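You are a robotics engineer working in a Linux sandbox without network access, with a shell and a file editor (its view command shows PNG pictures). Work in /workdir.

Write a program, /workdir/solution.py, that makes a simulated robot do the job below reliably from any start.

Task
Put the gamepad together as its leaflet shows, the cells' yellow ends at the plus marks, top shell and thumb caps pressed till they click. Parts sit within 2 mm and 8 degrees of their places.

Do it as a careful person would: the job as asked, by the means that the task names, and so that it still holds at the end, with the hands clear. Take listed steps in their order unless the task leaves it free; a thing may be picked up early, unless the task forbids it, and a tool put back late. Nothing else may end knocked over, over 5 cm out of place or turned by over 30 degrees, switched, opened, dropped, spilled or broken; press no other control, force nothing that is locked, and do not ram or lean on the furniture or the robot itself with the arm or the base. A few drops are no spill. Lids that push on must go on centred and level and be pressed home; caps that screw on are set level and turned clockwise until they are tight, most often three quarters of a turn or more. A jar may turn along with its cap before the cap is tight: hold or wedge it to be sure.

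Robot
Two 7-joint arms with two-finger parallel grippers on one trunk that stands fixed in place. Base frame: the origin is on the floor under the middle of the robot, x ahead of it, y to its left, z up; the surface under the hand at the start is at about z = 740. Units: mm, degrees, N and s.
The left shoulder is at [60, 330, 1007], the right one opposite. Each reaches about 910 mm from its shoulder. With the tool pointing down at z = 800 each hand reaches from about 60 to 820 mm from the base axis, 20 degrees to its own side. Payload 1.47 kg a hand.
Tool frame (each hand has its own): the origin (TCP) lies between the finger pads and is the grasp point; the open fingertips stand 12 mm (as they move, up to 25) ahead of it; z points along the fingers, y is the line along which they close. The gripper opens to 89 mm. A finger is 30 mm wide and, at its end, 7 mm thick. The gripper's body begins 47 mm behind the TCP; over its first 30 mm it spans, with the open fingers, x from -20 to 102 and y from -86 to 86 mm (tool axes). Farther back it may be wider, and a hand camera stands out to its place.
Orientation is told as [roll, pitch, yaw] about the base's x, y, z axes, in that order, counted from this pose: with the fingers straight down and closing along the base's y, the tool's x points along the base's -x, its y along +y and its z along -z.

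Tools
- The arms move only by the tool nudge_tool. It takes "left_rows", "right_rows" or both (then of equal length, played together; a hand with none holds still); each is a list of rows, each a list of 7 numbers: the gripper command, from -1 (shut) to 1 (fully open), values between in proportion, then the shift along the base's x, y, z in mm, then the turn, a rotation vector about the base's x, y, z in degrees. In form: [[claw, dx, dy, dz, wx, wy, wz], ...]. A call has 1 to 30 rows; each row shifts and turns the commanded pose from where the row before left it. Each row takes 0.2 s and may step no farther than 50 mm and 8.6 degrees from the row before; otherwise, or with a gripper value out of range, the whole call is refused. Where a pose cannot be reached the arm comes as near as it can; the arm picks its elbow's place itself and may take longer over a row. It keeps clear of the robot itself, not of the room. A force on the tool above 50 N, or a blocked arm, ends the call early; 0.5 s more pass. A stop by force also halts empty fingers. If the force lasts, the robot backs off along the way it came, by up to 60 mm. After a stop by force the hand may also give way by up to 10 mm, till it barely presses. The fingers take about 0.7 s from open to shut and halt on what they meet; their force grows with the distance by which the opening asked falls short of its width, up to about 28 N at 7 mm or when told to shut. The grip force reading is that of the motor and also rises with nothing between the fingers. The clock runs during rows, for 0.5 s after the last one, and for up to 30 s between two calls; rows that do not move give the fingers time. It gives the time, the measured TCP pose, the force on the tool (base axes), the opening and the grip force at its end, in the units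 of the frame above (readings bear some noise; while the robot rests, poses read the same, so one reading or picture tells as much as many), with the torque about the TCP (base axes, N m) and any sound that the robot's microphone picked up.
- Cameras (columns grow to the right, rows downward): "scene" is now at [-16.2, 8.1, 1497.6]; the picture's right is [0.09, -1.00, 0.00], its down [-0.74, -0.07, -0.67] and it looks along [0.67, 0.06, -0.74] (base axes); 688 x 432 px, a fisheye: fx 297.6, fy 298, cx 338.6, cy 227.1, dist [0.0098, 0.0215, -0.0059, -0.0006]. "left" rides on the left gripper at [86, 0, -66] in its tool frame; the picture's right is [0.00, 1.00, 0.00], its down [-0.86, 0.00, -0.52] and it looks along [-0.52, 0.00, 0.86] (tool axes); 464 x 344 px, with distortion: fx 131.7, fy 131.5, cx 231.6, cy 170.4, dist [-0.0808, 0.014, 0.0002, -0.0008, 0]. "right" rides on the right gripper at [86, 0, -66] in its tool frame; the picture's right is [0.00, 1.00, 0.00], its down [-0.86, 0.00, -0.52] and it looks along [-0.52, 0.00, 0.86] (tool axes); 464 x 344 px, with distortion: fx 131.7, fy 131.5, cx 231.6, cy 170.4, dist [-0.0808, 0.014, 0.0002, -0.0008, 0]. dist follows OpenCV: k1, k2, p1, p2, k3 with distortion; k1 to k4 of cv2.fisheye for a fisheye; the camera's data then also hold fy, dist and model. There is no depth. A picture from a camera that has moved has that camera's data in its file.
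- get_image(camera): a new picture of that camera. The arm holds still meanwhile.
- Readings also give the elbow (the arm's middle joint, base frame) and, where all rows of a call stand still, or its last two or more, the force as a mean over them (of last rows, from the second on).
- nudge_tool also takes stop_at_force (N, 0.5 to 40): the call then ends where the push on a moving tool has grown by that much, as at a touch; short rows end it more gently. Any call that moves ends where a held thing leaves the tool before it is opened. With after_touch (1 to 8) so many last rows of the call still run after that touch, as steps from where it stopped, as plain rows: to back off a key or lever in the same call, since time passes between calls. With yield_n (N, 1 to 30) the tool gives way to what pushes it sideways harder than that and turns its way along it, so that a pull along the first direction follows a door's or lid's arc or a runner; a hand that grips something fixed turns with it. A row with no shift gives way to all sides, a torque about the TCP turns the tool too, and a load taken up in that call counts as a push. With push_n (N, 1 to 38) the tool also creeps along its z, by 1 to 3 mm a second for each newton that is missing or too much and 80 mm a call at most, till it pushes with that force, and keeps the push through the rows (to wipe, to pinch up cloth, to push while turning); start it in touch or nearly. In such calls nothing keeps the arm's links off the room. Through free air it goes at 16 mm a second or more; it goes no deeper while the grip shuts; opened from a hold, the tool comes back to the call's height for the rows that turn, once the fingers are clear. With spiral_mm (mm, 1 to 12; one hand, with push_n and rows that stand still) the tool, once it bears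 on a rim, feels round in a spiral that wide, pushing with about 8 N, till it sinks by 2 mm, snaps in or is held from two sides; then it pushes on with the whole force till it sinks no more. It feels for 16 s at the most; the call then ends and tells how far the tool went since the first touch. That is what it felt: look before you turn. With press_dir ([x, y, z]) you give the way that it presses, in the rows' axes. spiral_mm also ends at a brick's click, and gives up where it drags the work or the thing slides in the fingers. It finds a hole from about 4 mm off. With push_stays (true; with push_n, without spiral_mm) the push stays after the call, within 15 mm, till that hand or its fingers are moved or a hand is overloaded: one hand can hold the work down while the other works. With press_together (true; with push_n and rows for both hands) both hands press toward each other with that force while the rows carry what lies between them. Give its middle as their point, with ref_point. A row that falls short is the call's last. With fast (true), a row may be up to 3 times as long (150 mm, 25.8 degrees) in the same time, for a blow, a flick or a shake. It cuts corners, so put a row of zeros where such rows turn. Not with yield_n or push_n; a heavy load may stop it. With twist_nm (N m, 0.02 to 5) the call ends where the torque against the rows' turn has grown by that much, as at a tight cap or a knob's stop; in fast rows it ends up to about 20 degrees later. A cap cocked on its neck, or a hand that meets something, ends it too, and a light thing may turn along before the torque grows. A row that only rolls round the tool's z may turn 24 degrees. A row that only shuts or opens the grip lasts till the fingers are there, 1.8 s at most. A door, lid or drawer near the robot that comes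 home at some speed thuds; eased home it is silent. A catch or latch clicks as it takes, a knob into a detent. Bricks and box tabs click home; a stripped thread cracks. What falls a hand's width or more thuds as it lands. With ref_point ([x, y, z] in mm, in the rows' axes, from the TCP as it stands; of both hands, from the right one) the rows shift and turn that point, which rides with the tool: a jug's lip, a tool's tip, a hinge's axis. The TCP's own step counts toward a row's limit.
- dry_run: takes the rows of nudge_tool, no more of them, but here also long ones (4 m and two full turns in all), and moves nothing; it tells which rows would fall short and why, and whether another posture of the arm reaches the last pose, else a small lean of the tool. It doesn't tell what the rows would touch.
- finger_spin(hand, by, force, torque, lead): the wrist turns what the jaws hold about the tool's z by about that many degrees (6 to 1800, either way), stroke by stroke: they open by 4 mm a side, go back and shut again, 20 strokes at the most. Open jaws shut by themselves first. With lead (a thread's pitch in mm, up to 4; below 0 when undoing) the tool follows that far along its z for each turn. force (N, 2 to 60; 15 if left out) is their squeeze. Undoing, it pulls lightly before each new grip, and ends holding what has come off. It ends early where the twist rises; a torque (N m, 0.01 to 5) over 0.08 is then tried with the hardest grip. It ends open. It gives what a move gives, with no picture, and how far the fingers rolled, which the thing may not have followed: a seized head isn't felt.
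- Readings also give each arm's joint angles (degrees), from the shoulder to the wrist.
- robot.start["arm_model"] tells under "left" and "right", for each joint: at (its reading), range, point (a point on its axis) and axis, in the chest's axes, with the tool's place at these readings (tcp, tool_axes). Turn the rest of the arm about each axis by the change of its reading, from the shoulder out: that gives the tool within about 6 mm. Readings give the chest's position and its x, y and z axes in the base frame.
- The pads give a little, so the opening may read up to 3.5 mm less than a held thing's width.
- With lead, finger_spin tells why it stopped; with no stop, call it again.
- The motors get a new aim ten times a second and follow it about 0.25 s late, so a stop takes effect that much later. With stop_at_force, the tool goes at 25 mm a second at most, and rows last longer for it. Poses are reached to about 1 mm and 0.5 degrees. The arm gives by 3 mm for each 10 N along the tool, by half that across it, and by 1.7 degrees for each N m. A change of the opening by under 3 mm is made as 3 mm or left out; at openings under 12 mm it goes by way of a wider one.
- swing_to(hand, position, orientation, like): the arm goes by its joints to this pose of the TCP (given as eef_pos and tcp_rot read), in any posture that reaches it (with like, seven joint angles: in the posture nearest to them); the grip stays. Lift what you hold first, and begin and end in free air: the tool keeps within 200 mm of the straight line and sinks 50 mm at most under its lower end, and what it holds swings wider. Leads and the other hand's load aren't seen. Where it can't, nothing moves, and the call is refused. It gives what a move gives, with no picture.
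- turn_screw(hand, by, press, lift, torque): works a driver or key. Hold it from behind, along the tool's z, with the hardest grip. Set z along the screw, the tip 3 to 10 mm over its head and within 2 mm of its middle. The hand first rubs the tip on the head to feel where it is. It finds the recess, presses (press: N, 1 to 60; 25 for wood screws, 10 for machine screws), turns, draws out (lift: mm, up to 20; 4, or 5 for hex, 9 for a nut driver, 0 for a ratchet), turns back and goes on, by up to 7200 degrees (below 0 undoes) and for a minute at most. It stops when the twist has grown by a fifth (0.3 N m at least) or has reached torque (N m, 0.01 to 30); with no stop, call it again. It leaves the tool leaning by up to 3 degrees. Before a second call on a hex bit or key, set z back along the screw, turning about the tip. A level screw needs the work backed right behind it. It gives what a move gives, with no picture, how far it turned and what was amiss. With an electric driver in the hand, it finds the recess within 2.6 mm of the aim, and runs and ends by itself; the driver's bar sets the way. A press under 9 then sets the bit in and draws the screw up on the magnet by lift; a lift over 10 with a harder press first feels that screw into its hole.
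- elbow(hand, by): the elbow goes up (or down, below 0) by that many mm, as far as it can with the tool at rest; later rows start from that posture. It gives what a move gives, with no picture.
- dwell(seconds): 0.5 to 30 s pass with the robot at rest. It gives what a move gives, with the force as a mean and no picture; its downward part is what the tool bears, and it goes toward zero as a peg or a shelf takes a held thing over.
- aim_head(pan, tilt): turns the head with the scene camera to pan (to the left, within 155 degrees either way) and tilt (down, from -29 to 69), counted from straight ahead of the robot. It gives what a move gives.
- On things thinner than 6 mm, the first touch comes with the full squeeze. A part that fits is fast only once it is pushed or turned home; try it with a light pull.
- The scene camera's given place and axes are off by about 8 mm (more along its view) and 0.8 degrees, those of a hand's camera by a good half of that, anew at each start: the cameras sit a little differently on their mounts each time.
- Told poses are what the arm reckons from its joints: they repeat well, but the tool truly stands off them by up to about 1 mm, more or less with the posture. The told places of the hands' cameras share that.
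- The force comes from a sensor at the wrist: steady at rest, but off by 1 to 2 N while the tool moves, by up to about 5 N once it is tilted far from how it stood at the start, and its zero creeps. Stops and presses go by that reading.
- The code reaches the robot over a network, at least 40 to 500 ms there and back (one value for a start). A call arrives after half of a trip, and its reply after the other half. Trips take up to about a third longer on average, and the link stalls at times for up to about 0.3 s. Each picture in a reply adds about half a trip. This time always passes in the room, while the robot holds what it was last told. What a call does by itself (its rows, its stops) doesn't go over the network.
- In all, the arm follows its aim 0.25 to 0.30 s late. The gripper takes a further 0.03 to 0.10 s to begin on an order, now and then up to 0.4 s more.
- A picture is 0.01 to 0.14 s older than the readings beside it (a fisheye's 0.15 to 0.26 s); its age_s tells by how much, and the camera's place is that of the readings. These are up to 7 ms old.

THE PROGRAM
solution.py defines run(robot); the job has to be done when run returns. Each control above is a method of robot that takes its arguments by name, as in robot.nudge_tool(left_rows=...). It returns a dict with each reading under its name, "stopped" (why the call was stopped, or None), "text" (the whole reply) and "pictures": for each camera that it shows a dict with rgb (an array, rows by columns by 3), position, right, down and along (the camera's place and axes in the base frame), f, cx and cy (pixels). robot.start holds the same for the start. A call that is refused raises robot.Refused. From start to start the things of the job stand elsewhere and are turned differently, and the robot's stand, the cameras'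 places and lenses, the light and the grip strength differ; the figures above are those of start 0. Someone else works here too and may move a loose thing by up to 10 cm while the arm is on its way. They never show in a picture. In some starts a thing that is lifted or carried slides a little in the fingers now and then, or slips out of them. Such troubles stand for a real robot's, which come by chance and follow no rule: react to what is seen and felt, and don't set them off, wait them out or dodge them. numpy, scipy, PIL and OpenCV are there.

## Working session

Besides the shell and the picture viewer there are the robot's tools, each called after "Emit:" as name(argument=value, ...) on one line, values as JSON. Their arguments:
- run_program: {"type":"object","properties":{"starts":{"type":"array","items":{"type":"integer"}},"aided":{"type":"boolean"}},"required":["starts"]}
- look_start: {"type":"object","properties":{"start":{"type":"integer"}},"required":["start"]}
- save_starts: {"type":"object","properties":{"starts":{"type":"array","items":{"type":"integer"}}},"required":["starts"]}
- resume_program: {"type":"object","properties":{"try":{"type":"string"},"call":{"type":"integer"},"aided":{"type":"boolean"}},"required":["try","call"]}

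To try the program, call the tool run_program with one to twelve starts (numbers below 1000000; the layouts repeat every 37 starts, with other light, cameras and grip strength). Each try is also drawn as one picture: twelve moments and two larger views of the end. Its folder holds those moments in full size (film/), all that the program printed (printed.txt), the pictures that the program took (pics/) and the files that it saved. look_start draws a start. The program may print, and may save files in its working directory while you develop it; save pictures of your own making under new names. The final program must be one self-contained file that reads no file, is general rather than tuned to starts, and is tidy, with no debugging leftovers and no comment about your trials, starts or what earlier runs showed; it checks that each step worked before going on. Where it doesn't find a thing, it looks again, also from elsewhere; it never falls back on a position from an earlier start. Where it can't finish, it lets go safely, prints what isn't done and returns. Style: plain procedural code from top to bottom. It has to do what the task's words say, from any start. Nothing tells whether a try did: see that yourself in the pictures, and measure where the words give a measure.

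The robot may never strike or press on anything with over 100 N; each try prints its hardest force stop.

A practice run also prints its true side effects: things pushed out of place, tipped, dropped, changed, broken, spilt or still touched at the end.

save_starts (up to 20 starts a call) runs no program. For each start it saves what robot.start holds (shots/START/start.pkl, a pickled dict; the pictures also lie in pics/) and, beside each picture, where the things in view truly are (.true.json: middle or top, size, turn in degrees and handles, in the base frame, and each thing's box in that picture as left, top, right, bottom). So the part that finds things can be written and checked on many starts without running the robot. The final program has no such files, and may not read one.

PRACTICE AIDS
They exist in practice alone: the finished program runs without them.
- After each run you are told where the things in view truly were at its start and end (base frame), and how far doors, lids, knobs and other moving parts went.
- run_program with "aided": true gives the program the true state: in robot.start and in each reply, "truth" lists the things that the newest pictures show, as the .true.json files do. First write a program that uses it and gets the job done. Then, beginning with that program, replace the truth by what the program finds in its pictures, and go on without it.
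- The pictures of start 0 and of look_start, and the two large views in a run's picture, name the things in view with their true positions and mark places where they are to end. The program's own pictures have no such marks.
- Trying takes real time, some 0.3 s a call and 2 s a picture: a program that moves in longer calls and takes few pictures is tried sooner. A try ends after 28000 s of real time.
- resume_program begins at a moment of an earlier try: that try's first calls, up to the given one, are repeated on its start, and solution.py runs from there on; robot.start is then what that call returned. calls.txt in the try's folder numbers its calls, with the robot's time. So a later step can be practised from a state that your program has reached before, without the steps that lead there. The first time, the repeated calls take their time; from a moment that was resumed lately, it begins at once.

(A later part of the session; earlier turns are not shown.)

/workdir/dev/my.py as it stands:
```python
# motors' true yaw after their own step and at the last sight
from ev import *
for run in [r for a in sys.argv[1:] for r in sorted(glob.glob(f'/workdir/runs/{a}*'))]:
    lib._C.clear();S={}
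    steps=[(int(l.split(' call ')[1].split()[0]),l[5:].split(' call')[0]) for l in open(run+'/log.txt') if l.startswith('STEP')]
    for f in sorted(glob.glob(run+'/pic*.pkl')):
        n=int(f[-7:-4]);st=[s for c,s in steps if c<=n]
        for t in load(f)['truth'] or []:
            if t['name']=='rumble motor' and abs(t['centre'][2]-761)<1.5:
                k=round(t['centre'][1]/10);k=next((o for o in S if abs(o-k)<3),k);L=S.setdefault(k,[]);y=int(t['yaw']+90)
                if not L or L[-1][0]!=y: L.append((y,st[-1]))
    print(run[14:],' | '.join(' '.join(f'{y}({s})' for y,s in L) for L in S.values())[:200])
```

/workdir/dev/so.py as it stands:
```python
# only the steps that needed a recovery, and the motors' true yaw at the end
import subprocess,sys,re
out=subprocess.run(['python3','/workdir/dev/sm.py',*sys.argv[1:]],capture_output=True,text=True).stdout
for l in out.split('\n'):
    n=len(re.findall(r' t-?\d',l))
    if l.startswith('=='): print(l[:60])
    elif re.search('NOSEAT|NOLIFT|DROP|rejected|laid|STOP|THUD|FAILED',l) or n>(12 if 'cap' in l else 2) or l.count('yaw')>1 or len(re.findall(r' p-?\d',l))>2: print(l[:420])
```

Emit:
run_program(starts=[111,122,123,124,125,126,127,128,129,130,131,132], aided=true)

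```text
start 111: the program ran to its end; ended at 889 s after 432 calls; force stops 0; side effects: none; picture: runs/039_start111/film.png
truly, at the start (base frame, mm): rumble motor middle [622.0, 146.0, 754.0], turned -88.0 degrees; battery cell middle [555.0, 117.0, 749.0], turned -88.0 degrees; rumble motor middle [624.0, 94.0, 754.0], turned -88.0 degrees; battery cell middle [515.0, 115.0, 749.0], turned -88.0 degrees; speaker middle [589.0, 118.0, 749.0], turned -88.0 degrees; gamepad board middle [720.0, 118.0, 755.0], turned -95.0 degrees; plug-in stick module middle [627.0, -235.0, 756.0], turned -93.0 degrees; plug-in stick module middle [625.0, -289.0, 756.0], turned -93.0 degrees; direction pad middle [506.0, -229.0, 754.0], turned -93.0 degrees; button pad middle [503.0, -283.0, 755.0], turned -93.0 degrees; menu key strip middle [564.0, -259.0, 754.0], turned -93.0 degrees; top shell middle [689.0, -76.0, 751.0], turned -110.0 degrees; red thumb cap middle [691.0, -240.0, 751.0], turned -93.0 degrees; red thumb cap middle [689.0, -291.0, 751.0], turned -93.0 degrees; inner parts tray middle [567.0, 118.0, 744.0], turned -88.0 degrees; lower shell middle [530.0, -70.0, 758.0], turned -90.0 degrees
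truly, at the end (base frame, mm): rumble motor middle [504.0, -11.0, 761.0], turned -89.0 degrees; gamepad board middle [547.0, -69.0, 766.0], turned -90.0 degrees; top shell middle [531.0, -69.0, 771.0], turned -90.0 degrees; green plug middle [491.0, -375.0, 746.0], turned -180.0 degrees; yellow plug middle [534.0, -375.0, 746.0], turned -180.0 degrees; red plug middle [577.0, -375.0, 746.0], turned -180.0 degrees; keys tray middle [598.0, -261.0, 744.0], turned -93.0 degrees; blue plug middle [620.0, -375.0, 746.0], turned -180.0 degrees; inner parts tray middle [567.0, 118.0, 744.0], turned -88.0 degrees; lower shell middle [531.0, -69.0, 758.0], turned -90.0 degrees; stick jig middle [738.0, -482.0, 785.0], turned -90.0 degrees; board rest middle [719.0, 118.0, 746.0], turned -95.0 degrees
The gamepad is together.

start 122: the program ran to its end; ended at 955 s after 438 calls; force stops 0; side effects: none; picture: runs/039_start122/film.png
truly, at the start (base frame, mm): rumble motor middle [638.0, 229.0, 754.0], turned -116.0 degrees; battery cell middle [566.0, 235.0, 749.0], turned -116.0 degrees; rumble motor middle [616.0, 182.0, 754.0], turned -116.0 degrees; battery cell middle [530.0, 252.0, 749.0], turned -116.0 degrees; speaker middle [597.0, 220.0, 749.0], turned -116.0 degrees; gamepad board middle [734.0, 232.0, 755.0], turned -103.0 degrees; plug-in stick module middle [662.0, -145.0, 756.0], turned -94.0 degrees; plug-in stick module middle [658.0, -199.0, 756.0], turned -94.0 degrees; direction pad middle [540.0, -137.0, 754.0], turned -94.0 degrees; button pad middle [537.0, -191.0, 755.0], turned -94.0 degrees; menu key strip middle [598.0, -168.0, 754.0], turned -94.0 degrees; top shell middle [712.0, 1.0, 751.0], turned -82.0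 degrees; red thumb cap middle [726.0, -150.0, 751.0], turned -94.0 degrees; red thumb cap middle [722.0, -202.0, 751.0], turned -94.0 degrees; green plug middle [541.0, -275.0, 746.0], turned -180.0 degrees; yellow plug middle [584.0, -275.0, 746.0], turned -180.0 degrees
truly, at the end (base frame, mm): gamepad board middle [597.0, 29.0, 766.0], turned -90.0 degrees; plug-in stick module middle [586.0, 49.0, 776.0], turned -90.0 degrees; plug-in stick module middle [586.0, 11.0, 776.0], turned -90.0 degrees; direction pad middle [605.0, 78.0, 775.0], turned -90.0 degrees; button pad middle [605.0, -19.0, 775.0], turned -90.0 degrees; menu key strip middle [613.0, 30.0, 774.0], turned -90.0 degrees; top shell middle [581.0, 30.0, 771.0], turned -90.0 degrees; red thumb cap middle [586.0, 50.0, 788.0], turned -95.0 degrees; green plug middle [541.0, -275.0, 746.0], turned -180.0 degrees; yellow plug middle [584.0, -275.0, 746.0], turned -180.0 degrees; inner parts tray middle [577.0, 230.0, 744.0], turned -116.0 degrees; red plug middle [627.0, -275.0, 746.0], turned -180.0 degrees; blue plug middle [670.0, -275.0, 746.0], turned -180.0 degrees; keys tray middle [632.0, -170.0, 744.0], turned -94.0 degrees; board rest middle [733.0, 233.0, 746.0], turned -103.0 degrees; lower shell middle [581.0, 30.0, 758.0], turned -90.0 degrees
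The gamepad is together.

start 123: the program ran to its end; ended at 680 s after 360 calls; force stops 0; side effects: none; picture: runs/039_start123/film.png
truly, at the start (base frame, mm): rumble motor middle [589.0, 228.0, 754.0], turned -92.0 degrees; battery cell middle [520.0, 204.0, 749.0], turned -92.0 degrees; rumble motor middle [587.0, 176.0, 754.0], turned -92.0 degrees; battery cell middle [480.0, 206.0, 749.0], turned -92.0 degrees; speaker middle [554.0, 203.0, 749.0], turned -92.0 degrees; gamepad board middle [708.0, 208.0, 755.0], turned -66.0 degrees; plug-in stick module middle [616.0, -190.0, 756.0], turned -92.0 degrees; plug-in stick module middle [615.0, -244.0, 756.0], turned -92.0 degrees; direction pad middle [494.0, -186.0, 754.0], turned -92.0 degrees; button pad middle [493.0, -240.0, 755.0], turned -92.0 degrees; menu key strip middle [553.0, -215.0, 754.0], turned -92.0 degrees; top shell middle [681.0, 8.0, 751.0], turned 163.0 degrees; red thumb cap middle [680.0, -193.0, 751.0], turned -92.0 degrees; red thumb cap middle [679.0, -245.0, 751.0], turned -92.0 degrees; green plug middle [491.0, -325.0, 746.0], turned -180.0 degrees; yellow plug middle [534.0, -325.0, 746.0], turned -180.0 degrees
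truly, at the end (base frame, mm): gamepad board middle [547.0, -20.0, 766.0], turned -90.0 degrees; plug-in stick module middle [536.0, -38.0, 776.0], turned -90.0 degrees; plug-in stick module middle [536.0, 0.0, 776.0], turned -90.0 degrees; direction pad middle [555.0, 30.0, 775.0], turned -90.0 degrees; button pad middle [555.0, -69.0, 775.0], turned -90.0 degrees; menu key strip middle [563.0, -20.0, 774.0], turned -90.0 degrees; top shell middle [531.0, -20.0, 771.0], turned -90.0 degrees; red thumb cap middle [536.0, -37.0, 788.0], turned -92.0 degrees; red thumb cap middle [536.0, 1.0, 788.0], turned -92.0 degrees; green plug middle [491.0, -325.0, 746.0], turned -180.0 degrees; yellow plug middle [534.0, -325.0, 746.0], turned -180.0 degrees; red plug middle [577.0, -325.0, 746.0], turned -180.0 degrees; inner parts tray middle [532.0, 204.0, 744.0], turned -92.0 degrees; blue plug middle [620.0, -325.0, 746.0], turned -180.0 degrees; keys tray middle [588.0, -216.0, 744.0], turned -92.0 degrees; board rest middle [707.0, 208.0, 746.0], turned -65.0 degrees
The gamepad is together.

start 124: the program ran to its end; ended at 973 s after 467 calls; force stops 0; side effects: none; picture: runs/039_start124/film.png
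truly, at the start (base frame, mm): rumble motor middle [671.0, 193.0, 754.0], turned -108.0 degrees; battery cell middle [598.0, 189.0, 749.0], turned -108.0 degrees; rumble motor middle [655.0, 143.0, 754.0], turned -108.0 degrees; battery cell middle [560.0, 201.0, 749.0], turned -108.0 degrees; speaker middle [630.0, 179.0, 749.0], turned -108.0 degrees; gamepad board middle [771.0, 153.0, 755.0], turned -113.0 degrees; plug-in stick module middle [650.0, -180.0, 756.0], turned -92.0 degrees; plug-in stick module middle [649.0, -234.0, 756.0], turned -92.0 degrees; direction pad middle [528.0, -176.0, 754.0], turned -92.0 degrees; button pad middle [527.0, -230.0, 755.0], turned -92.0 degrees; menu key strip middle [588.0, -205.0, 754.0], turned -92.0 degrees; top shell middle [737.0, -31.0, 751.0], turned 12.0 degrees; red thumb cap middle [714.0, -183.0, 751.0], turned -92.0 degrees; red thumb cap middle [713.0, -235.0, 751.0], turned -92.0 degrees; inner parts tray middle [609.0, 185.0, 744.0], turned -108.0 degrees; green plug middle [541.0, -325.0, 746.0], turned -180.0 degrees
truly, at the end (base frame, mm): rumble motor middle [555.0, -77.0, 761.0], turned -94.0 degrees; rumble motor middle [555.0, 38.0, 761.0], turned -92.0 degrees; gamepad board middle [597.0, -19.0, 766.0], turned -90.0 degrees; top shell middle [581.0, -19.0, 771.0], turned -90.0 degrees; green plug middle [541.0, -325.0, 746.0], turned -180.0 degrees; yellow plug middle [584.0, -325.0, 746.0], turned -180.0 degrees; red plug middle [627.0, -325.0, 746.0], turned -180.0 degrees; keys tray middle [621.0, -206.0, 744.0], turned -92.0 degrees; inner parts tray middle [609.0, 185.0, 744.0], turned -108.0 degrees; blue plug middle [670.0, -325.0, 746.0], turned -180.0 degrees; lower shell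 middle [581.0, -19.0, 758.0], turned -90.0 degrees; stick jig middle [788.0, -432.0, 785.0], turned -90.0 degrees; board rest middle [770.0, 154.0, 746.0], turned -113.0 degrees
The gamepad is together.

start 125: the program ran to its end; ended at 883 s after 435 calls; force stops 0; side effects: none; picture: runs/039_start125/film.png
truly, at the start (base frame, mm): rumble motor middle [658.0, 251.0, 754.0], turned -94.0 degrees; battery cell middle [588.0, 230.0, 749.0], turned -94.0 degrees; rumble motor middle [654.0, 199.0, 754.0], turned -94.0 degrees; battery cell middle [548.0, 233.0, 749.0], turned -94.0 degrees; gamepad board middle [772.0, 189.0, 755.0], turned -85.0 degrees; plug-in stick module middle [674.0, -141.0, 756.0], turned -91.0 degrees; plug-in stick module middle [673.0, -195.0, 756.0], turned -91.0 degrees; direction pad middle [552.0, -139.0, 754.0], turned -91.0 degrees; button pad middle [551.0, -193.0, 755.0], turned -91.0 degrees; menu key strip middle [612.0, -167.0, 754.0], turned -91.0 degrees; top shell middle [744.0, 13.0, 751.0], turned -65.0 degrees; red thumb cap middle [738.0, -142.0, 751.0], turned -91.0 degrees; red thumb cap middle [737.0, -194.0, 751.0], turned -91.0 degrees; lock ring middle [592.0, -821.0, 773.0], turned -90.0 degrees; inner parts tray middle [600.0, 229.0, 744.0], turned -94.0 degrees; lower shell middle [580.0, 30.0, 758.0], turned -90.0 degrees
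truly, at the end (base frame, mm): gamepad board middle [596.0, 30.0, 766.0], turned -90.0 degrees; plug-in stick module middle [586.0, 49.0, 776.0], turned -90.0 degrees; plug-in stick module middle [585.0, 11.0, 776.0], turned -90.0 degrees; direction pad middle [605.0, 79.0, 775.0], turned -90.0 degrees; button pad middle [605.0, -19.0, 775.0], turned -90.0 degrees; menu key strip middle [613.0, 30.0, 774.0], turned -90.0 degrees; top shell middle [581.0, 30.0, 771.0], turned -90.0 degrees; green plug middle [541.0, -275.0, 746.0], turned -180.0 degrees; yellow plug middle [584.0, -275.0, 746.0], turned -180.0 degrees; inner parts tray middle [600.0, 229.0, 744.0], turned -94.0 degrees; red plug middle [627.0, -275.0, 746.0], turned -180.0 degrees; blue plug middle [670.0, -275.0, 746.0], turned -180.0 degrees; keys tray middle [646.0, -167.0, 744.0], turned -91.0 degrees; lower shell middle [581.0, 30.0, 758.0], turned -90.0 degrees; stick jig middle [788.0, -382.0, 785.0], turned -90.0 degrees; board rest middle [772.0, 190.0, 746.0], turned -85.0 degrees
The gamepad is together.

start 126: the program ran to its end; ended at 938 s after 424 calls; force stops 0; side effects: none; picture: runs/039_start126/film.png
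truly, at the start (base frame, mm): rumble motor middle [688.0, 226.0, 754.0], turned -87.0 degrees; battery cell middle [622.0, 197.0, 749.0], turned -87.0 degrees; rumble motor middle [691.0, 174.0, 754.0], turned -87.0 degrees; battery cell middle [582.0, 195.0, 749.0], turned -87.0 degrees; speaker middle [655.0, 198.0, 749.0], turned -87.0 degrees; gamepad board middle [766.0, 195.0, 755.0], turned -90.0 degrees; plug-in stick module middle [676.0, -129.0, 756.0], turned -87.0 degrees; plug-in stick module middle [679.0, -183.0, 756.0], turned -87.0 degrees; direction pad middle [554.0, -136.0, 754.0], turned -87.0 degrees; button pad middle [557.0, -190.0, 755.0], turned -87.0 degrees; menu key strip middle [615.0, -160.0, 754.0], turned -87.0 degrees; top shell middle [733.0, 14.0, 751.0], turned -94.0 degrees; red thumb cap middle [740.0, -126.0, 751.0], turned -87.0 degrees; red thumb cap middle [743.0, -178.0, 751.0], turned -87.0 degrees; inner parts tray middle [634.0, 197.0, 744.0], turned -87.0 degrees; lower shell middle [580.0, 30.0, 758.0], turned -90.0 degrees
truly, at the end (base frame, mm): gamepad board middle [597.0, 30.0, 766.0], turned -90.0 degrees; plug-in stick module middle [586.0, 50.0, 776.0], turned -90.0 degrees; plug-in stick module middle [586.0, 12.0, 776.0], turned -90.0 degrees; direction pad middle [605.0, 79.0, 775.0], turned -90.0 degrees; button pad middle [605.0, -18.0, 775.0], turned -90.0 degrees; menu key strip middle [613.0, 31.0, 774.0], turned -90.0 degrees; top shell middle [581.0, 30.0, 771.0], turned -90.0 degrees; green plug middle [541.0, -275.0, 746.0], turned -180.0 degrees; yellow plug middle [584.0, -275.0, 746.0], turned -180.0 degrees; red plug middle [627.0, -275.0, 746.0], turned -180.0 degrees; inner parts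 tray middle [634.0, 197.0, 744.0], turned -87.0 degrees; blue plug middle [670.0, -275.0, 746.0], turned -180.0 degrees; keys tray middle [649.0, -158.0, 744.0], turned -87.0 degrees; lower shell middle [581.0, 30.0, 758.0], turned -90.0 degrees; stick jig middle [788.0, -382.0, 785.0], turned -90.0 degrees; board rest middle [765.0, 195.0, 746.0], turned -90.0 degrees
The gamepad is together.

start 127: the program ran to its end; ended at 776 s after 360 calls; force stops 0; side effects: none; picture: runs/039_start127/film.png
truly, at the start (base frame, mm): rumble motor middle [673.0, 150.0, 754.0], turned -104.0 degrees; battery cell middle [601.0, 141.0, 749.0], turned -104.0 degrees; rumble motor middle [661.0, 99.0, 754.0], turned -104.0 degrees; battery cell middle [562.0, 150.0, 749.0], turned -104.0 degrees; speaker middle [634.0, 132.0, 749.0], turned -104.0 degrees; gamepad board middle [776.0, 141.0, 755.0], turned -74.0 degrees; plug-in stick module middle [682.0, -218.0, 756.0], turned -91.0 degrees; plug-in stick module middle [682.0, -272.0, 756.0], turned -91.0 degrees; direction pad middle [560.0, -216.0, 754.0], turned -91.0 degrees; button pad middle [560.0, -270.0, 755.0], turned -91.0 degrees; menu key strip middle [620.0, -244.0, 754.0], turned -91.0 degrees; top shell middle [726.0, -63.0, 751.0], turned 157.0 degrees; red thumb cap middle [746.0, -220.0, 751.0], turned -91.0 degrees; red thumb cap middle [746.0, -272.0, 751.0], turned -91.0 degrees; inner parts tray middle [613.0, 138.0, 744.0], turned -104.0 degrees; lower shell middle [580.0, -70.0, 758.0], turned -90.0 degrees
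truly, at the end (base frame, mm): rumble motor middle [554.0, -127.0, 761.0], turned -88.0 degrees; rumble motor middle [554.0, -12.0, 761.0], turned -88.0 degrees; gamepad board middle [597.0, -70.0, 766.0], turned -90.0 degrees; top shell middle [581.0, -70.0, 771.0], turned -90.0 degrees; green plug middle [541.0, -375.0, 746.0], turned -180.0 degrees; yellow plug middle [584.0, -375.0, 746.0], turned -180.0 degrees; red plug middle [627.0, -375.0, 746.0], turned -180.0 degrees; blue plug middle [670.0, -375.0, 746.0], turned -180.0 degrees; keys tray middle [654.0, -244.0, 744.0], turned -91.0 degrees; inner parts tray middle [613.0, 138.0, 744.0], turned -104.0 degrees; lower shell middle [581.0, -70.0, 758.0], turned -90.0 degrees; stick jig middle [788.0, -482.0, 785.0], turned -90.0 degrees; board rest middle [775.0, 142.0, 746.0], turned -74.0 degrees
The gamepad is together.

start 128: the program ran to its end; ended at 743 s after 360 calls; force stops 0; side effects: none; picture: runs/039_start128/film.png
truly, at the start (base frame, mm): rumble motor middle [601.0, 306.0, 754.0], turned -93.0 degrees; battery cell middle [531.0, 284.0, 749.0], turned -93.0 degrees; rumble motor middle [598.0, 254.0, 754.0], turned -93.0 degrees; battery cell middle [491.0, 286.0, 749.0], turned -93.0 degrees; speaker middle [565.0, 282.0, 749.0], turned -93.0 degrees; gamepad board middle [707.0, 245.0, 755.0], turned -82.0 degrees; plug-in stick module middle [652.0, -85.0, 756.0], turned -99.0 degrees; plug-in stick module middle [643.0, -139.0, 756.0], turned -99.0 degrees; direction pad middle [531.0, -67.0, 754.0], turned -99.0 degrees; button pad middle [523.0, -120.0, 755.0], turned -99.0 degrees; menu key strip middle [586.0, -102.0, 754.0], turned -99.0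 degrees; top shell middle [698.0, 82.0, 751.0], turned -89.0 degrees; red thumb cap middle [715.0, -96.0, 751.0], turned -99.0 degrees; red thumb cap middle [707.0, -147.0, 751.0], turned -99.0 degrees; inner parts tray middle [543.0, 283.0, 744.0], turned -93.0 degrees; green plug middle [491.0, -225.0, 746.0], turned 180.0 degrees
truly, at the end (base frame, mm): gamepad board middle [547.0, 80.0, 766.0], turned -90.0 degrees; plug-in stick module middle [536.0, 62.0, 776.0], turned -90.0 degrees; plug-in stick module middle [536.0, 100.0, 776.0], turned -90.0 degrees; direction pad middle [555.0, 130.0, 775.0], turned -90.0 degrees; button pad middle [555.0, 32.0, 775.0], turned -90.0 degrees; menu key strip middle [563.0, 80.0, 774.0], turned -90.0 degrees; top shell middle [531.0, 80.0, 771.0], turned -90.0 degrees; red thumb cap middle [536.0, 63.0, 788.0], turned -99.0 degrees; green plug middle [491.0, -225.0, 746.0], turned 180.0 degrees; inner parts tray middle [543.0, 283.0, 744.0], turned -93.0 degrees; yellow plug middle [534.0, -225.0, 746.0], turned 180.0 degrees; red plug middle [577.0, -225.0, 746.0], turned 180.0 degrees; blue plug middle [620.0, -225.0, 746.0], turned 180.0 degrees; lower shell middle [531.0, 80.0, 758.0], turned -90.0 degrees; board rest middle [706.0, 246.0, 746.0], turned -82.0 degrees; stick jig middle [738.0, -332.0, 785.0], turned -90.0 degrees
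The gamepad is together.

start 129: the program ran to its end; ended at 803 s after 401 calls; force stops 0; side effects: none; picture: runs/039_start129/film.png
truly, at the start (base frame, mm): rumble motor middle [642.0, 208.0, 754.0], turned -88.0 degrees; battery cell middle [575.0, 180.0, 749.0], turned -88.0 degrees; rumble motor middle [644.0, 156.0, 754.0], turned -88.0 degrees; battery cell middle [535.0, 179.0, 749.0], turned -88.0 degrees; speaker middle [609.0, 181.0, 749.0], turned -88.0 degrees; gamepad board middle [749.0, 214.0, 755.0], turned -87.0 degrees; plug-in stick module middle [712.0, -167.0, 756.0], turned -94.0 degrees; plug-in stick module middle [708.0, -221.0, 756.0], turned -94.0 degrees; direction pad middle [591.0, -157.0, 754.0], turned -94.0 degrees; button pad middle [587.0, -211.0, 755.0], turned -94.0 degrees; menu key strip middle [649.0, -189.0, 754.0], turned -94.0 degrees; top shell middle [729.0, -31.0, 751.0], turned -169.0 degrees; inner parts tray middle [587.0, 180.0, 744.0], turned -88.0 degrees; lower shell middle [580.0, -20.0, 758.0], turned -90.0 degrees; lock ring middle [592.0, -871.0, 773.0], turned -90.0 degrees; green plug middle [541.0, -325.0, 746.0], turned -180.0 degrees
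truly, at the end (base frame, mm): rumble motor middle [555.0, -76.0, 761.0], turned -88.0 degrees; rumble motor middle [554.0, 38.0, 761.0], turned -89.0 degrees; gamepad board middle [597.0, -19.0, 766.0], turned -90.0 degrees; top shell middle [581.0, -19.0, 771.0], turned -90.0 degrees; green plug middle [541.0, -325.0, 746.0], turned -180.0 degrees; yellow plug middle [584.0, -325.0, 746.0], turned -180.0 degrees; red plug middle [627.0, -325.0, 746.0], turned -180.0 degrees; inner parts tray middle [587.0, 180.0, 744.0], turned -88.0 degrees; blue plug middle [670.0, -325.0, 746.0], turned -180.0 degrees; keys tray middle [682.0, -191.0, 744.0], turned -94.0 degrees; board rest middle [749.0, 214.0, 746.0], turned -87.0 degrees; lower shell middle [581.0, -19.0, 758.0], turned -90.0 degrees; stick jig middle [788.0, -432.0, 785.0], turned -90.0 degrees
The gamepad is together.

start 130: the program ran to its end; ended at 703 s after 358 calls; force stops 0; side effects: none; picture: runs/039_start130/film.png
truly, at the start (base frame, mm): rumble motor middle [639.0, 311.0, 754.0], turned -81.0 degrees; battery cell middle [576.0, 275.0, 749.0], turned -81.0 degrees; rumble motor middle [647.0, 260.0, 754.0], turned -81.0 degrees; battery cell middle [536.0, 269.0, 749.0], turned -81.0 degrees; speaker middle [610.0, 280.0, 749.0], turned -81.0 degrees; gamepad board middle [758.0, 296.0, 755.0], turned -84.0 degrees; plug-in stick module middle [654.0, -78.0, 756.0], turned -87.0 degrees; plug-in stick module middle [657.0, -132.0, 756.0], turned -87.0 degrees; direction pad middle [532.0, -84.0, 754.0], turned -87.0 degrees; button pad middle [535.0, -138.0, 755.0], turned -87.0 degrees; menu key strip middle [593.0, -108.0, 754.0], turned -87.0 degrees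; top shell middle [702.0, 105.0, 751.0], turned -89.0 degrees; red thumb cap middle [718.0, -76.0, 751.0], turned -87.0 degrees; red thumb cap middle [721.0, -128.0, 751.0], turned -87.0 degrees; inner parts tray middle [588.0, 277.0, 744.0], turned -81.0 degrees; green plug middle [541.0, -225.0, 746.0], turned 180.0 degrees
truly, at the end (base frame, mm): gamepad board middle [595.0, 79.0, 766.0], turned -90.0 degrees; plug-in stick module middle [584.0, 60.0, 776.0], turned -90.0 degrees; plug-in stick module middle [585.0, 99.0, 776.0], turned -90.0 degrees; direction pad middle [604.0, 128.0, 775.0], turned -90.0 degrees; button pad middle [604.0, 30.0, 775.0], turned -90.0 degrees; menu key strip middle [612.0, 80.0, 774.0], turned -90.0 degrees; top shell middle [581.0, 80.0, 771.0], turned -90.0 degrees; green plug middle [541.0, -225.0, 746.0], turned 180.0 degrees; inner parts tray middle [588.0, 277.0, 744.0], turned -81.0 degrees; yellow plug middle [584.0, -225.0, 746.0], turned 180.0 degrees; red plug middle [627.0, -225.0, 746.0], turned 180.0 degrees; blue plug middle [670.0, -225.0, 746.0], turned 180.0 degrees; lower shell middle [581.0, 80.0, 758.0], turned -90.0 degrees; keys tray middle [627.0, -106.0, 744.0], turned -87.0 degrees; board rest middle [757.0, 297.0, 746.0], turned -84.0 degrees; stick jig middle [788.0, -332.0, 785.0], turned -90.0 degrees
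The gamepad is together.

start 131: the program ran to its end; ended at 716 s after 372 calls; force stops 0; side effects: none; picture: runs/039_start131/film.png
truly, at the start (base frame, mm): rumble motor middle [611.0, 222.0, 754.0], turned -83.0 degrees; battery cell middle [546.0, 189.0, 749.0], turned -83.0 degrees; rumble motor middle [617.0, 171.0, 754.0], turned -83.0 degrees; battery cell middle [506.0, 184.0, 749.0], turned -83.0 degrees; speaker middle [580.0, 193.0, 749.0], turned -83.0 degrees; gamepad board middle [709.0, 171.0, 755.0], turned -92.0 degrees; plug-in stick module middle [621.0, -153.0, 756.0], turned -89.0 degrees; plug-in stick module middle [623.0, -207.0, 756.0], turned -89.0 degrees; direction pad middle [499.0, -156.0, 754.0], turned -89.0 degrees; button pad middle [501.0, -210.0, 755.0], turned -89.0 degrees; menu key strip middle [560.0, -182.0, 754.0], turned -89.0 degrees; top shell middle [693.0, 5.0, 751.0], turned 98.0 degrees; red thumb cap middle [685.0, -153.0, 751.0], turned -89.0 degrees; red thumb cap middle [687.0, -205.0, 751.0], turned -89.0 degrees; green plug middle [491.0, -325.0, 746.0], turned -180.0 degrees; inner parts tray middle [558.0, 190.0, 744.0], turned -83.0 degrees
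truly, at the end (base frame, mm): gamepad board middle [547.0, -20.0, 766.0], turned -90.0 degrees; plug-in stick module middle [536.0, 0.0, 776.0], turned -90.0 degrees; plug-in stick module middle [536.0, -38.0, 776.0], turned -90.0 degrees; direction pad middle [555.0, 29.0, 775.0], turned -90.0 degrees; button pad middle [555.0, -69.0, 775.0], turned -90.0 degrees; menu key strip middle [563.0, -20.0, 774.0], turned -90.0 degrees; top shell middle [531.0, -20.0, 771.0], turned -90.0 degrees; red thumb cap middle [536.0, -37.0, 788.0], turned -88.0 degrees; red thumb cap middle [536.0, 1.0, 788.0], turned -88.0 degrees; green plug middle [491.0, -325.0, 746.0], turned -180.0 degrees; yellow plug middle [534.0, -325.0, 746.0], turned -180.0 degrees; red plug middle [577.0, -325.0, 746.0], turned -180.0 degrees; blue plug middle [620.0, -325.0, 746.0], turned -180.0 degrees; inner parts tray middle [558.0, 190.0, 744.0], turned -83.0 degrees; keys tray middle [594.0, -181.0, 744.0], turned -89.0 degrees; stick jig middle [738.0, -432.0, 785.0], turned -90.0 degrees
The gamepad is together.

start 132: the program ran to its end; ended at 797 s after 421 calls; force stops 0; side effects: none; picture: runs/039_start132/film.png
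truly, at the start (base frame, mm): rumble motor middle [723.0, 236.0, 754.0], turned -93.0 degrees; battery cell middle [654.0, 214.0, 749.0], turned -93.0 degrees; rumble motor middle [720.0, 184.0, 754.0], turned -93.0 degrees; battery cell middle [614.0, 217.0, 749.0], turned -93.0 degrees; speaker middle [687.0, 212.0, 749.0], turned -93.0 degrees; gamepad board middle [816.0, 181.0, 755.0], turned -82.0 degrees; plug-in stick module middle [708.0, -143.0, 756.0], turned -93.0 degrees; plug-in stick module middle [705.0, -197.0, 756.0], turned -93.0 degrees; direction pad middle [586.0, -137.0, 754.0], turned -93.0 degrees; button pad middle [583.0, -191.0, 755.0], turned -93.0 degrees; menu key strip middle [645.0, -167.0, 754.0], turned -93.0 degrees; top shell middle [775.0, -11.0, 751.0], turned -89.0 degrees; red thumb cap middle [772.0, -147.0, 751.0], turned -93.0 degrees; red thumb cap middle [769.0, -199.0, 751.0], turned -93.0 degrees; green plug middle [591.0, -275.0, 746.0], turned -180.0 degrees; yellow plug middle [634.0, -275.0, 746.0], turned -180.0 degrees
truly, at the end (base frame, mm): rumble motor middle [605.0, -27.0, 761.0], turned -88.0 degrees; rumble motor middle [604.0, 88.0, 761.0], turned -84.0 degrees; gamepad board middle [647.0, 31.0, 766.0], turned -90.0 degrees; top shell middle [631.0, 31.0, 771.0], turned -90.0 degrees; green plug middle [591.0, -275.0, 746.0], turned -180.0 degrees; yellow plug middle [634.0, -275.0, 746.0], turned -180.0 degrees; red plug middle [677.0, -275.0, 746.0], turned -180.0 degrees; inner parts tray middle [666.0, 213.0, 744.0], turned -93.0 degrees; blue plug middle [720.0, -275.0, 746.0], turned -180.0 degrees; keys tray middle [679.0, -168.0, 744.0], turned -93.0 degrees; lower shell middle [631.0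, 31.0, 758.0], turned -90.0 degrees; stick jig middle [838.0, -382.0, 785.0], turned -90.0 degrees; board rest middle [815.0, 182.0, 746.0], turned -82.0 degrees
The gamepad is together.
```

```bash
cd /workdir && python3 dev/so.py 039 | cut -c1-420; cd dev; export OMP_NUM_THREADS=1; python3 my.py 039 2>&1 | tail -30
```

```text
== 039_start111 The gamepad is together. [('822.2', '1476')]
 speaker c51: t9.3 t9.4 t7.0 p0.4
 top shell c301: t5.1 t6.7 t4.8 t6.0 t8.4 t4.8 t5.3 t8.5 t5.3 t6.0 t5.3 t5.6 t5.6 t5.8 t3.2 p1.6 SNAP p0.4
== 039_start122 The gamepad is together. [('895.5', '1524')]
 left cap c292: t5.6 t5.7 t5.5 t5.7 t5.5 t5.1 t5.5 t5.5 t5.6 t5.5 t5.5 t5.7 t5.6 t5.8 t5.8 t5.6 t5.8 t5.4 t5.8 t5.7 t5.8 t5.6 t5.4 t5.6 t5.7 t5.8 t5.8 t5.4 t5.6 t5.6 t5.9 t5.8 NOSEAT s2.09 s0.96 s1.85 t6.7 t0.9 p0.7 SNAP p-0.0
== 039_start123 The gamepad is together. [('629.9', '1061')]
== 039_start124 The gamepad is together. [('918.8', '1710')]
 top shell c277: t6.6 t6.4 t6.6 t6.2 t6.7 t6.6 t6.3 t6.7 t6.5 t6.4 t6.3 t6.5 t6.0 t6.1 t6.4 t6.3 t6.4 t3.9 NOSEAT s1.51 s1.51 t1.9 p2.2 p2.5 p2.0 p2.3 p2.3 NOTE fetch [596.9 -18.9 781.8 | 0.0 0.0 90.7] 59 59 NOTE rejected s1.49 s1.5 t0.9 p1.6 SNAP p0.3
== 039_start125 The gamepad is together. [('791.5', '1415')]
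 board c156: t8.1 t8.6 t8.3 t8.5 t8.5 t3.3 p0.6
 left stick c185: t3.3 t4.6 t-0.5 p-0.2
 left cap c312: t5.9 t5.8 t5.9 t5.7 t5.8 t5.7 t5.7 t5.6 t5.8 t5.7 t5.7 t5.7 t5.7 t5.8 t5.8 t5.6 t6.1 t6.3 t6.3 t6.2 t0.4 p0.7 SNAP p-0.6
 right cap c381: s2.04 DROPc396 [641.8 -46.3 838.0  NOTE rejected s2.09 s1.29 s1.74 s2.03 s0.87 s1.71 t1.2 p0.7 SNAP p-1.3
== 039_start126 The gamepad is together. [('775.9', '1284')]
 right cap c339: s2.03 t6.6 t6.4 t6.5 t6.6 t6.5 t6.6 t6.5 t6.7 t6.6 t6.6 t6.7 t6.6 t6.6 t6.6 t6.4 t6.4 t6.5 t6.6 t6.5 t6.4 t6.4 t6.3 t6.6 t6.5 t6.6 t6.6 t6.5 t0.9 p0.8 SNAP p-0.4
== 039_start127 The gamepad is together. [('717.1', '1204')]
== 039_start128 The gamepad is together. [('672.1', '1120')]
== 039_start129 The gamepad is together. [('739.1', '1405')]
 top shell c269: t1.9 p2.2 p1.9 p2.1 p2.3 p2.1 NOTE fetch [598.1 -19.6 781.8 | 0.0 0.0 -89.2] 59 59 NOTE rejected s1.48 s1.48 t1.7 p1.7 SNAP p0.5
== 039_start130 The gamepad is together. [('652.9', '1095')]
== 039_start131 The gamepad is together. [('665.2', '1191')]
 button pad c258: NOLIFT s2.12 s1.75 t-0.5 p-0.5
== 039_start132 The gamepad is together. [('720.3', '1261')]
 left motor c70: t2.9 NOTE yaw -4.5 NOTE yaw -1.2 p-0.5
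 board c158: t8.0 p4.2 p4.1 p4.1 p4.2 p4.1 NOTE fetch [644.7 31.4 783.3 | 0.0 0.0 -87.7] 50 50 NOTE rejected s1.42 s1.43 t0.1 p0.6
 right cap c374: s2.08 NOLIFT s2.07 s2.11 t6.5 t6.5 t6.7 t1.0 p1.2 SNAP p0.4
039_start111 2(left motor) 3(right motor) 2(board) 3(top shell) 1(top shell) 2(top shell) 1(left cap) | 1(right motor)
039_start122 1(left motor) | 1(right motor)
039_start123 -2(left motor) -1(top shell) | 2(right motor) 3(top shell)
039_start124 -2(left motor) -3(top shell) -2(top shell) | -3(right motor) -4(top shell) -2(top shell) -4(top shell)
039_start125 2(left motor) | 1(right motor) 2(right cell) 1(board) 2(left stick) 1(left cap)
039_start126 -2(left motor) -1(left stick) -2(top shell) | -2(right motor) -1(left stick)
039_start127 2(left motor) | 1(right motor) 2(right cell) 3(top shell) 2(left cap)
039_start128 -2(left motor) | 1(right motor)
039_start129 1(left motor) | 2(right motor)
039_start130 -2(left motor) | 0(right motor)
039_start131 -3(left motor) -4(top shell) | 0(right motor) 1(top shell)
039_start132 1(left motor) 5(left motor) 6(left cell) | 2(right motor)
```

```bash
cd /workdir && cat dev/cs.py; python3 dev/cs.py 036 038 039 2>&1 | cut -c1-200 | tail -80
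```

```text
# cap hops: first landing, number of hops, successful offset
import glob,sys,re
for run in [r for a in sys.argv[1:] for r in sorted(glob.glob(f'/workdir/runs/{a}*'))]:
    try: txt=open(run+'/log.txt').read()
    except: continue
    for b in txt.split('STEP ')[1:]:
        nm=b.split(' call')[0]
        if 'cap' not in nm: continue
        L=b.split('\n');out=[];h=''
        for i,l in enumerate(L):
            if 'TOUCH' in l:
                v=[float(x) for x in re.findall(r'-?\d+\.?\d*',l)]
                out.append(f'({v[0]:.1f},{v[1]:.1f}){v[2]:.1f}');c=L[i-1]
                m=re.search(r'\| \S+ \S+ (\S+)\]',c);h=('L' if 'left hand' in c else 'R' if 'right hand' in c else '?')+(m.group(1) if m else '')
            if ' held ' in l and ' held ' not in L[i-1] and 'JUDGE' not in L[i-1]: out.append('|')
        print(run[14:],nm[0],h,len([o for o in out if o!='|']),' '.join(out)[-215:])
036_start34 l R-90.4 2 | (0.6,-0.0)5.7 (-0.2,-0.0)0.1
036_start34 r R-90.4 2 | (0.3,-0.2)6.2 (-0.1,0.2)0.7
036_start35 l R-89.4 1 | (0.6,0.2)0.5
036_start35 r R-89.6 5 | (0.2,0.7)6.8 (-0.2,-0.1)6.8 (0.9,-0.4)6.7 (0.6,0.1)6.5 (-0.5,0.4)1.3
036_start36 l ?-90.0 2 | (0.8,0.5)6.0 (-0.4,0.0)0.4
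036_start36 r R-90.3 1 | (0.6,0.2)1.0
036_start37 l R-89.3 4 | (1.1,0.5)6.2 (0.0,-0.6)6.2 (-0.3,1.0)6.3 (0.0,-0.1)0.5
036_start37 r R-89.4 2 | (0.3,0.2)6.5 (-0.4,-0.7)1.0
036_start38 l R-89.9 13 | (0.6,0.3)5.9 (0.0,0.7)5.8 (0.0,-0.2)5.8 (-1.2,0.1)5.8 (-0.8,0.0)5.7 (0.3,-1.0)5.9 (-0.4,-0.7)5.6 (0.1,0.4)5.7 (1.2,-1.1)5.9 (0.4,-0.2)5.4 (-0.7,0.7)5.7 (-0.3,-0.4)5.7 (0.7,0.
036_start38 r R-90.1 1 | (0.4,0.5)0.6
036_start39 l R-89.4 3 | (-0.3,0.5)5.7 (0.2,-0.3)5.6 (0.3,-0.1)0.2
036_start39 r R-89.4 3 | (0.4,0.5)6.9 (0.3,-0.4)6.8 (-0.4,-0.2)1.2
036_start40 l R-89.4 2 | (0.4,0.2)6.3 (-0.2,-0.2)0.5
036_start40 r R-90.1 8 | (0.8,0.2)6.9 (-0.1,0.2)6.9 (-0.0,-1.3)6.8 (-0.2,0.1)6.9 (1.1,-0.3)6.9 (0.4,-0.5)6.9 (-0.5,-0.7)6.9 (-0.1,1.0)1.5
036_start44 l R-90.4 1 | (0.6,-0.3)0.4
036_start44 r R-90.5 11 | (0.5,0.1)6.3 (-0.2,0.2)6.2 (0.0,-0.4)6.2 (-0.7,-0.3)6.5 (-0.5,1.2)6.4 (1.0,0.2)6.4 (0.0,0.6)6.3 (-0.8,0.4)6.4 (-0.2,-0.3)6.4 (1.1,-0.9)6.4 (0.9,-0.2)0.7
036_start47 l R-89.8 7 | (-0.5,0.9)6.0 (-0.0,-0.3)5.9 (0.3,0.5)6.1 (-0.5,0.4)6.1 (0.9,-0.3)6.0 (-0.6,-0.2)6.1 (0.1,-0.0)0.6
036_start47 r R-89.6 13 | (0.6,-0.2)6.3 (0.0,-0.2)6.3 (-0.5,1.0)6.2 (0.0,0.1)6.2 (-0.6,0.1)6.2 (0.4,0.7)6.2 (-0.5,-0.7)6.2 (0.1,-1.0)6.1 (1.3,0.4)6.2 (-0.5,0.4)6.4 (1.1,-0.3)6.2 (-1.0,-0.4)6.4 (0.3,0.
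038_start110 l R-89.4 1 | (0.1,0.2)0.2
038_start110 r R-90.0 1 | (0.1,0.7)0.7
038_start111 l ?-90.1 7 | (1.3,-0.6)5.6 (-0.1,0.2)5.4 (-0.2,-0.3)5.6 (0.7,-0.6)5.5 (-0.0,0.9)5.4 (1.4,0.0)5.5 (-0.0,-0.1)-0.2
038_start111 r R-90.1 2 | (0.1,0.6)6.1 (0.2,-0.3)0.7
038_start112 l R-89.6 3 | (0.6,-0.3)6.2 (0.0,0.8)6.2 (-0.2,-0.2)0.6
038_start112 r R-89.4 2 | (0.5,0.1)6.5 (-0.4,-0.3)0.8
038_start113 l R-89.7 2 | (-0.2,-0.4)5.6 (0.3,0.8)0.2
038_start113 r R-89.8 3 | (0.9,0.1)6.4 (-0.2,0.1)6.1 (0.4,-0.5)0.7
038_start114 l ?-89.3 1 | (-0.0,-0.6)-0.2
038_start114 r R-89.5 10 | (0.0,0.1)6.8 (-0.1,-0.9)6.5 (-0.7,0.1)6.7 (1.1,-0.2)6.8 (-0.6,-0.5)6.4 (0.7,-0.2)6.9 (0.0,0.5)6.8 (0.1,-0.3)6.6 (0.6,0.5)6.6 (-0.2,0.9)0.9
038_start115 l R-88.9 2 | (1.0,0.2)6.2 (-0.4,0.2)0.7
038_start115 r R90.3 1 | (0.5,0.2)0.9
038_start116 l ?-89.8 2 | (0.7,0.7)5.4 (-0.5,-0.1)-0.0
038_start116 r R-89.5 2 | (0.8,0.4)6.3 (0.3,-0.3)0.8
038_start117 l R-88.7 1 | (-0.1,-0.1)0.8
038_start117 r R-89.0 4 | (0.5,0.0)7.1 (0.3,-0.1)7.1 (-0.9,-0.2)7.1 (-0.1,1.1)1.7
038_start118 l R-89.8 4 | (0.7,0.3)5.9 (-0.3,0.2)5.7 (0.0,-0.7)5.8 (0.5,0.8)0.3
038_start118 r R-89.9 1 | (0.4,0.6)1.2
038_start119 l R-89.3 3 | (0.5,0.0)6.4 (-0.1,-0.4)6.3 (-0.7,0.8)0.7
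038_start119 r R-89.5 2 | (0.6,0.6)6.7 (0.3,-0.6)1.2
038_start120 l R-89.5 1 | (0.4,0.0)0.1
038_start120 r R-90.0 2 | (0.0,0.7)6.5 (0.3,0.0)0.8
038_start121 l R-90.5 1 | (0.4,0.6)-0.5
038_start121 r R-90.8 4 | (0.2,0.7)6.4 (-0.3,-0.5)6.4 (0.4,-0.3)6.1 (-0.2,0.4)0.7
039_start111 l R-89.3 8 | (0.6,-0.6)5.6 (0.2,0.3)5.7 (-0.3,-0.5)5.5 (-0.3,0.7)5.7 (-0.6,-0.4)5.7 (0.7,-0.2)5.5 (-0.7,0.1)5.5 (1.0,1.2)0.1
039_start111 r R-89.4 5 | (-0.2,0.7)6.4 (0.6,-0.1)6.5 (-0.6,-0.3)6.4 (-0.2,-0.1)6.3 (0.4,0.6)0.6
039_start122 l L90.0 34 8)5.8 (0.9,-0.8)5.7 (-0.8,0.6)5.8 (0.3,-1.0)5.6 (1.5,0.5)5.4 (0.2,1.3)5.6 (-1.3,0.3)5.7 (-0.7,-1.2)5.8 (-1.4,1.5)5.8 (0.1,-1.8)5.4 (2.0,-0.6)5.6 (0.9,-1.2)5.6 (-1.0,0.9)5.9 (0.
039_start122 r R-89.9 1 | (0.1,0.1)1.2
039_start123 l ?-90.1 1 | (0.1,0.9)0.0
039_start123 r R-90.1 2 | (0.6,-0.2)6.7 (-0.2,0.3)1.2
039_start124 l R-89.3 4 | (0.5,-0.1)6.1 (0.0,-0.2)6.1 (-0.8,0.9)6.2 (0.1,0.3)0.6
039_start124 r R-89.9 2 | (1.1,0.4)7.0 (0.1,0.3)1.2
039_start125 l R-89.4 21 .7 (0.5,-0.1)5.7 (-1.0,-0.3)5.6 (0.3,0.9)5.8 (0.3,-0.8)5.7 (1.0,0.8)5.7 (-1.0,-0.5)5.7 (1.2,0.3)5.7 (-0.2,-0.9)5.8 (-0.9,-0.6)5.8 (-1.0,1.3)5.6 | (-0.0,0.6)6.1 (-0.5,-0.0)6.3 
039_start125 r R-90.0 1 | | (0.8,0.8)1.2
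039_start126 l R-89.6 10 | (0.3,0.5)6.5 (-0.4,-0.4)6.1 (0.7,-0.2)6.4 (-0.2,0.2)6.2 (0.2,-0.7)6.3 (-0.6,0.5)6.2 (0.8,-0.2)6.3 (-0.6,0.9)6.4 (-0.1,0.4)6.4 (1.1,0.3)0.7
039_start126 r R-89.8 28 .6 (-0.1,0.5)6.6 (-0.6,0.5)6.4 (0.5,0.3)6.4 | (1.5,-0.4)6.5 (-1.4,-0.2)6.6 (0.8,-0.3)6.5 (-1.1,-0.1)6.4 (-1.9,1.1)6.4 (-0.0,-1.2)6.3 (1.1,-1.1)6.6 (-1.1,-1.1)6.5 (1.3,0.8)6.6 
039_start127 l R-89.6 7 | (0.5,1.0)6.0 (-0.6,-0.2)6.0 (0.5,-0.0)6.0 (0.2,0.1)6.3 (-0.8,0.5)6.1 (0.1,-0.6)6.2 (-0.2,0.4)0.5
039_start127 r R-89.7 2 | (1.0,0.2)6.7 (-0.4,-0.1)1.3
039_start128 l R-89.9 1 | (-0.4,0.1)0.4
039_start128 r R-90.4 6 | (0.2,-0.1)6.7 (-0.4,-0.4)6.7 (-0.2,0.8)6.6 (-0.2,0.3)6.7 (0.4,-0.3)6.6 (0.3,0.4)1.1
039_start129 l R-89.8 2 | (0.1,0.2)5.7 (-0.3,-0.7)-0.1
039_start129 r R89.8 3 | (1.0,0.8)6.3 (0.0,-0.2)6.3 (0.2,0.7)0.7
039_start130 l R-89.5 2 | (0.6,-0.5)5.5 (-0.0,0.5)-0.1
039_start130 r R-90.1 1 | (0.1,0.4)1.4
039_start131 l R-90.0 3 | (0.2,0.2)5.9 (0.1,-0.5)6.0 (-0.4,0.3)0.3
039_start131 r R-90.0 2 | (0.4,0.3)6.3 (0.1,0.2)0.9
039_start132 l R-89.9 2 | (0.3,0.3)5.8 (-0.1,-0.2)0.1
039_start132 r R-90.5 4 | (0.1,-0.0)6.5 (-0.2,0.4)6.5 (-0.2,-0.2)6.7 (0.4,0.2)1.0
```

```bash
cd /workdir && awk '/STEP left motor/,/STEP right motor/' runs/039_start132/log.txt | cut -c1-200; cat dev/ab.py | head -60
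```

```text
STEP left motor call 70 t 127.7 real 181
   SEARCH motor [6, 8, 10, 13, 15, 17] [720.2 184.8 744.0 | 0.0 0.0 -96.3] 17 2.2
   SEARCH motor [72] [719.7 184.2 744.0 | 0.0 0.0 -90.4] 7 1.79
   fit010 [0.71 0.75] motor [719.7 184.2 744.0 | 0.0 0.0 -91.5] d[0.0, 0.0, -0.0, 0.0, 0.0, -1.1]
      JUDGE 1.49
  c75 [720.4 184.2 793.5 | -0.1 0.0 86.0] F[0.3, -0.2, 0.1] w30.8 {'stop_at_force': 5} 
  c76 [719.8 184.2 775.8 | -0.1 0.0 86.1] F[0.2, -0.4, -0.5] w30.8 {'stop_at_force': 5} 
  c77 [719.9 184.2 775.9 | -0.1 0.0 86.1] F[-0.1, -0.4, -0.2] w19.6  
   fit011 [0.82] lower shell [630.2 30.3 748.3 | 0.0 0.0 -89.9] d[-0.4, 0.2, 0.3, -0.0, 0.0, -0.2]
   fit012 [0.19] motor held [-0.4 -0.3 -31.7 | -0.4 -2.5 179.7] d[-0.9, -0.2, 0.1, -0.4, -2.4, -0.2]
      JUDGE 0.27
   fit013 [0.2] motor held [-0.0 -0.1 -32.4 | 0.2 -1.0 179.7] d[-0.2, -0.1, -0.5, 0.2, -0.9, -0.1]
  c82 [604.1 88.2 786.3 | -0.9 -0.3 90.1] F[0.1, -0.7, -0.4] w19.6 {'stop_at_force': 3} 
   TOUCH [ 0.6 -0.2] 2.9 2.7
  c83 [604.1 88.2 786.3 | -0.9 -0.3 90.1] F[0.0, -0.7, -0.2] w24.5  
   fit014 [0.89] motor [603.8 87.6 751.0 | 0.0 0.0 -89.6] d[0.2, 0.1, -0.0, 0.0, 0.0, 0.3]
      JUDGE 2.00
   NOTE yaw -4.5
  c88 [604.0 87.6 785.5 | 0.2 0.0 90.1] F[0.1, -0.2, -0.3] w24.5 {'stop_at_force': 5} 
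  c89 [603.9 87.3 785.5 | 0.0 0.1 90.0] F[0.1, -0.4, 0.0] w19.6  
  c91 [603.9 87.3 785.5 | -0.0 0.1 94.5] F[-0.2, -0.2, 0.1] w24.5  
   fit015 [0.89] motor [603.9 88.0 751.0 | 0.0 0.0 -84.1] d[-0.2, 0.3, -0.0, 0.0, 0.0, 5.8]
      JUDGE 1.99
   NOTE yaw -1.2
  c96 [604.1 87.7 795.1 | -0.2 0.2 89.9] F[0.3, -0.2, 0.2] w0.0 {'stop_at_force': 3} stopped in row 13 (left hand): touch
   PROBE -0.5
STEP right motor call 97 t 169.7 real 251
# usage: ab.py kinds(comma) runs... : aiming error (true held-minus-seat less the estimate), in the seat's frame
from ev import *
import re
NAMES['lower shell']='lower shell'
def inserts(runs):
    for run in [r for a in runs for r in sorted(glob.glob(f'/workdir/runs/{a}*'))]:
        if not os.path.exists(run+'/log.txt'): continue
        lib._C.clear();pics=sorted(glob.glob(run+'/pic*.pkl'))
        for blk in open(run+'/log.txt').read().split('STEP ')[1:]:
            name=blk.split(' call')[0];L=[l for l in blk.split('\n') if l.strip().startswith('fit')]
            for i,l in enumerate(L):
                if ' held ' in l and ' held ' not in L[i-1]:
                    yield run,name,f"{run}/{L[i-1].split()[0]}.pkl",pics
                    break
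def true_of(pics,n,name,near,span=40):
    for f in sorted(pics,key=lambda f:abs(int(f[-7:-4])-n)):
        if abs(int(f[-7:-4])-n)>span: break
        T=[t for t in load(f)['truth'] or [] if t['name']==name and norm(t['centre'][:2]-near[:2])<6]
        if T: return T[0]
if __name__=='__main__':
  R={}
  for run,name,f,pics in inserts(sys.argv[2:]):
    _,kd,hn,place=[s for s in STEPS if s[0]==name][0]
    if kd not in sys.argv[1].split(',') and sys.argv[1]!='all': continue
    try: V,L,S,k=loadfit(f)
    except Exception as e: continue
    host=L[0][0];part=[s for s in S if s['hand']][0];v=V[0]
    rig=SimpleNamespace(built={i:s for i,s in enumerate([host]+[s for s in S if not s['hand']])})
    tp=true_of(pics,v['n'],NAMES[kd],(v['tool']@part['pose'])[:3,3],0);th=true_of(pics,v['n'],NAMES[host['kind']],host['pose'][:3,3],8)
    if not tp or not th: continue
    for b in rig.built.values():
        if b['pose'][2,3]>762 and b['kind']!='top shell': b['pose'][2,3]+=float(os.environ.get('DZ',0))
    follow(rig,V,host,[part]);measure_hold(rig,V,part)
    Rm=host['pose'][:3,:3].T;pp=v['tool']@part['pose']
    seat=pp[:3,3];loc=carry(inv(host['pose']),seat)
    eh=Rm@(carry(frame((*th['centre'][:2],host['pose'][2,3]),yaw_of(host['pose'])),loc)-seat)
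    ep=Rm@(tp['centre']-carry(pp,(0,0,part['height']/2)))
    R.setdefault(name,[]).append([*eh[:2],*ep,*(ep-eh)[:2],wrap(tp['yaw']-yaw_of(pp)-th['yaw']+yaw_of(host['pose']),part['period'] or 1e-3),tp['tilt']])
  for n,a in R.items():
    a=np.array(a);m,s=a.mean(0),a.std(0)
    print(f'{n:14s} n{len(a):2d} host',m[:2].round(1),s[:2].round(1),'part',m[2:5].round(1),s[2:5].round(1),'AIM',m[5:7].round(2),s[5:7].round(1),'yaw',m[7].round(1),s[7].round(1))
```

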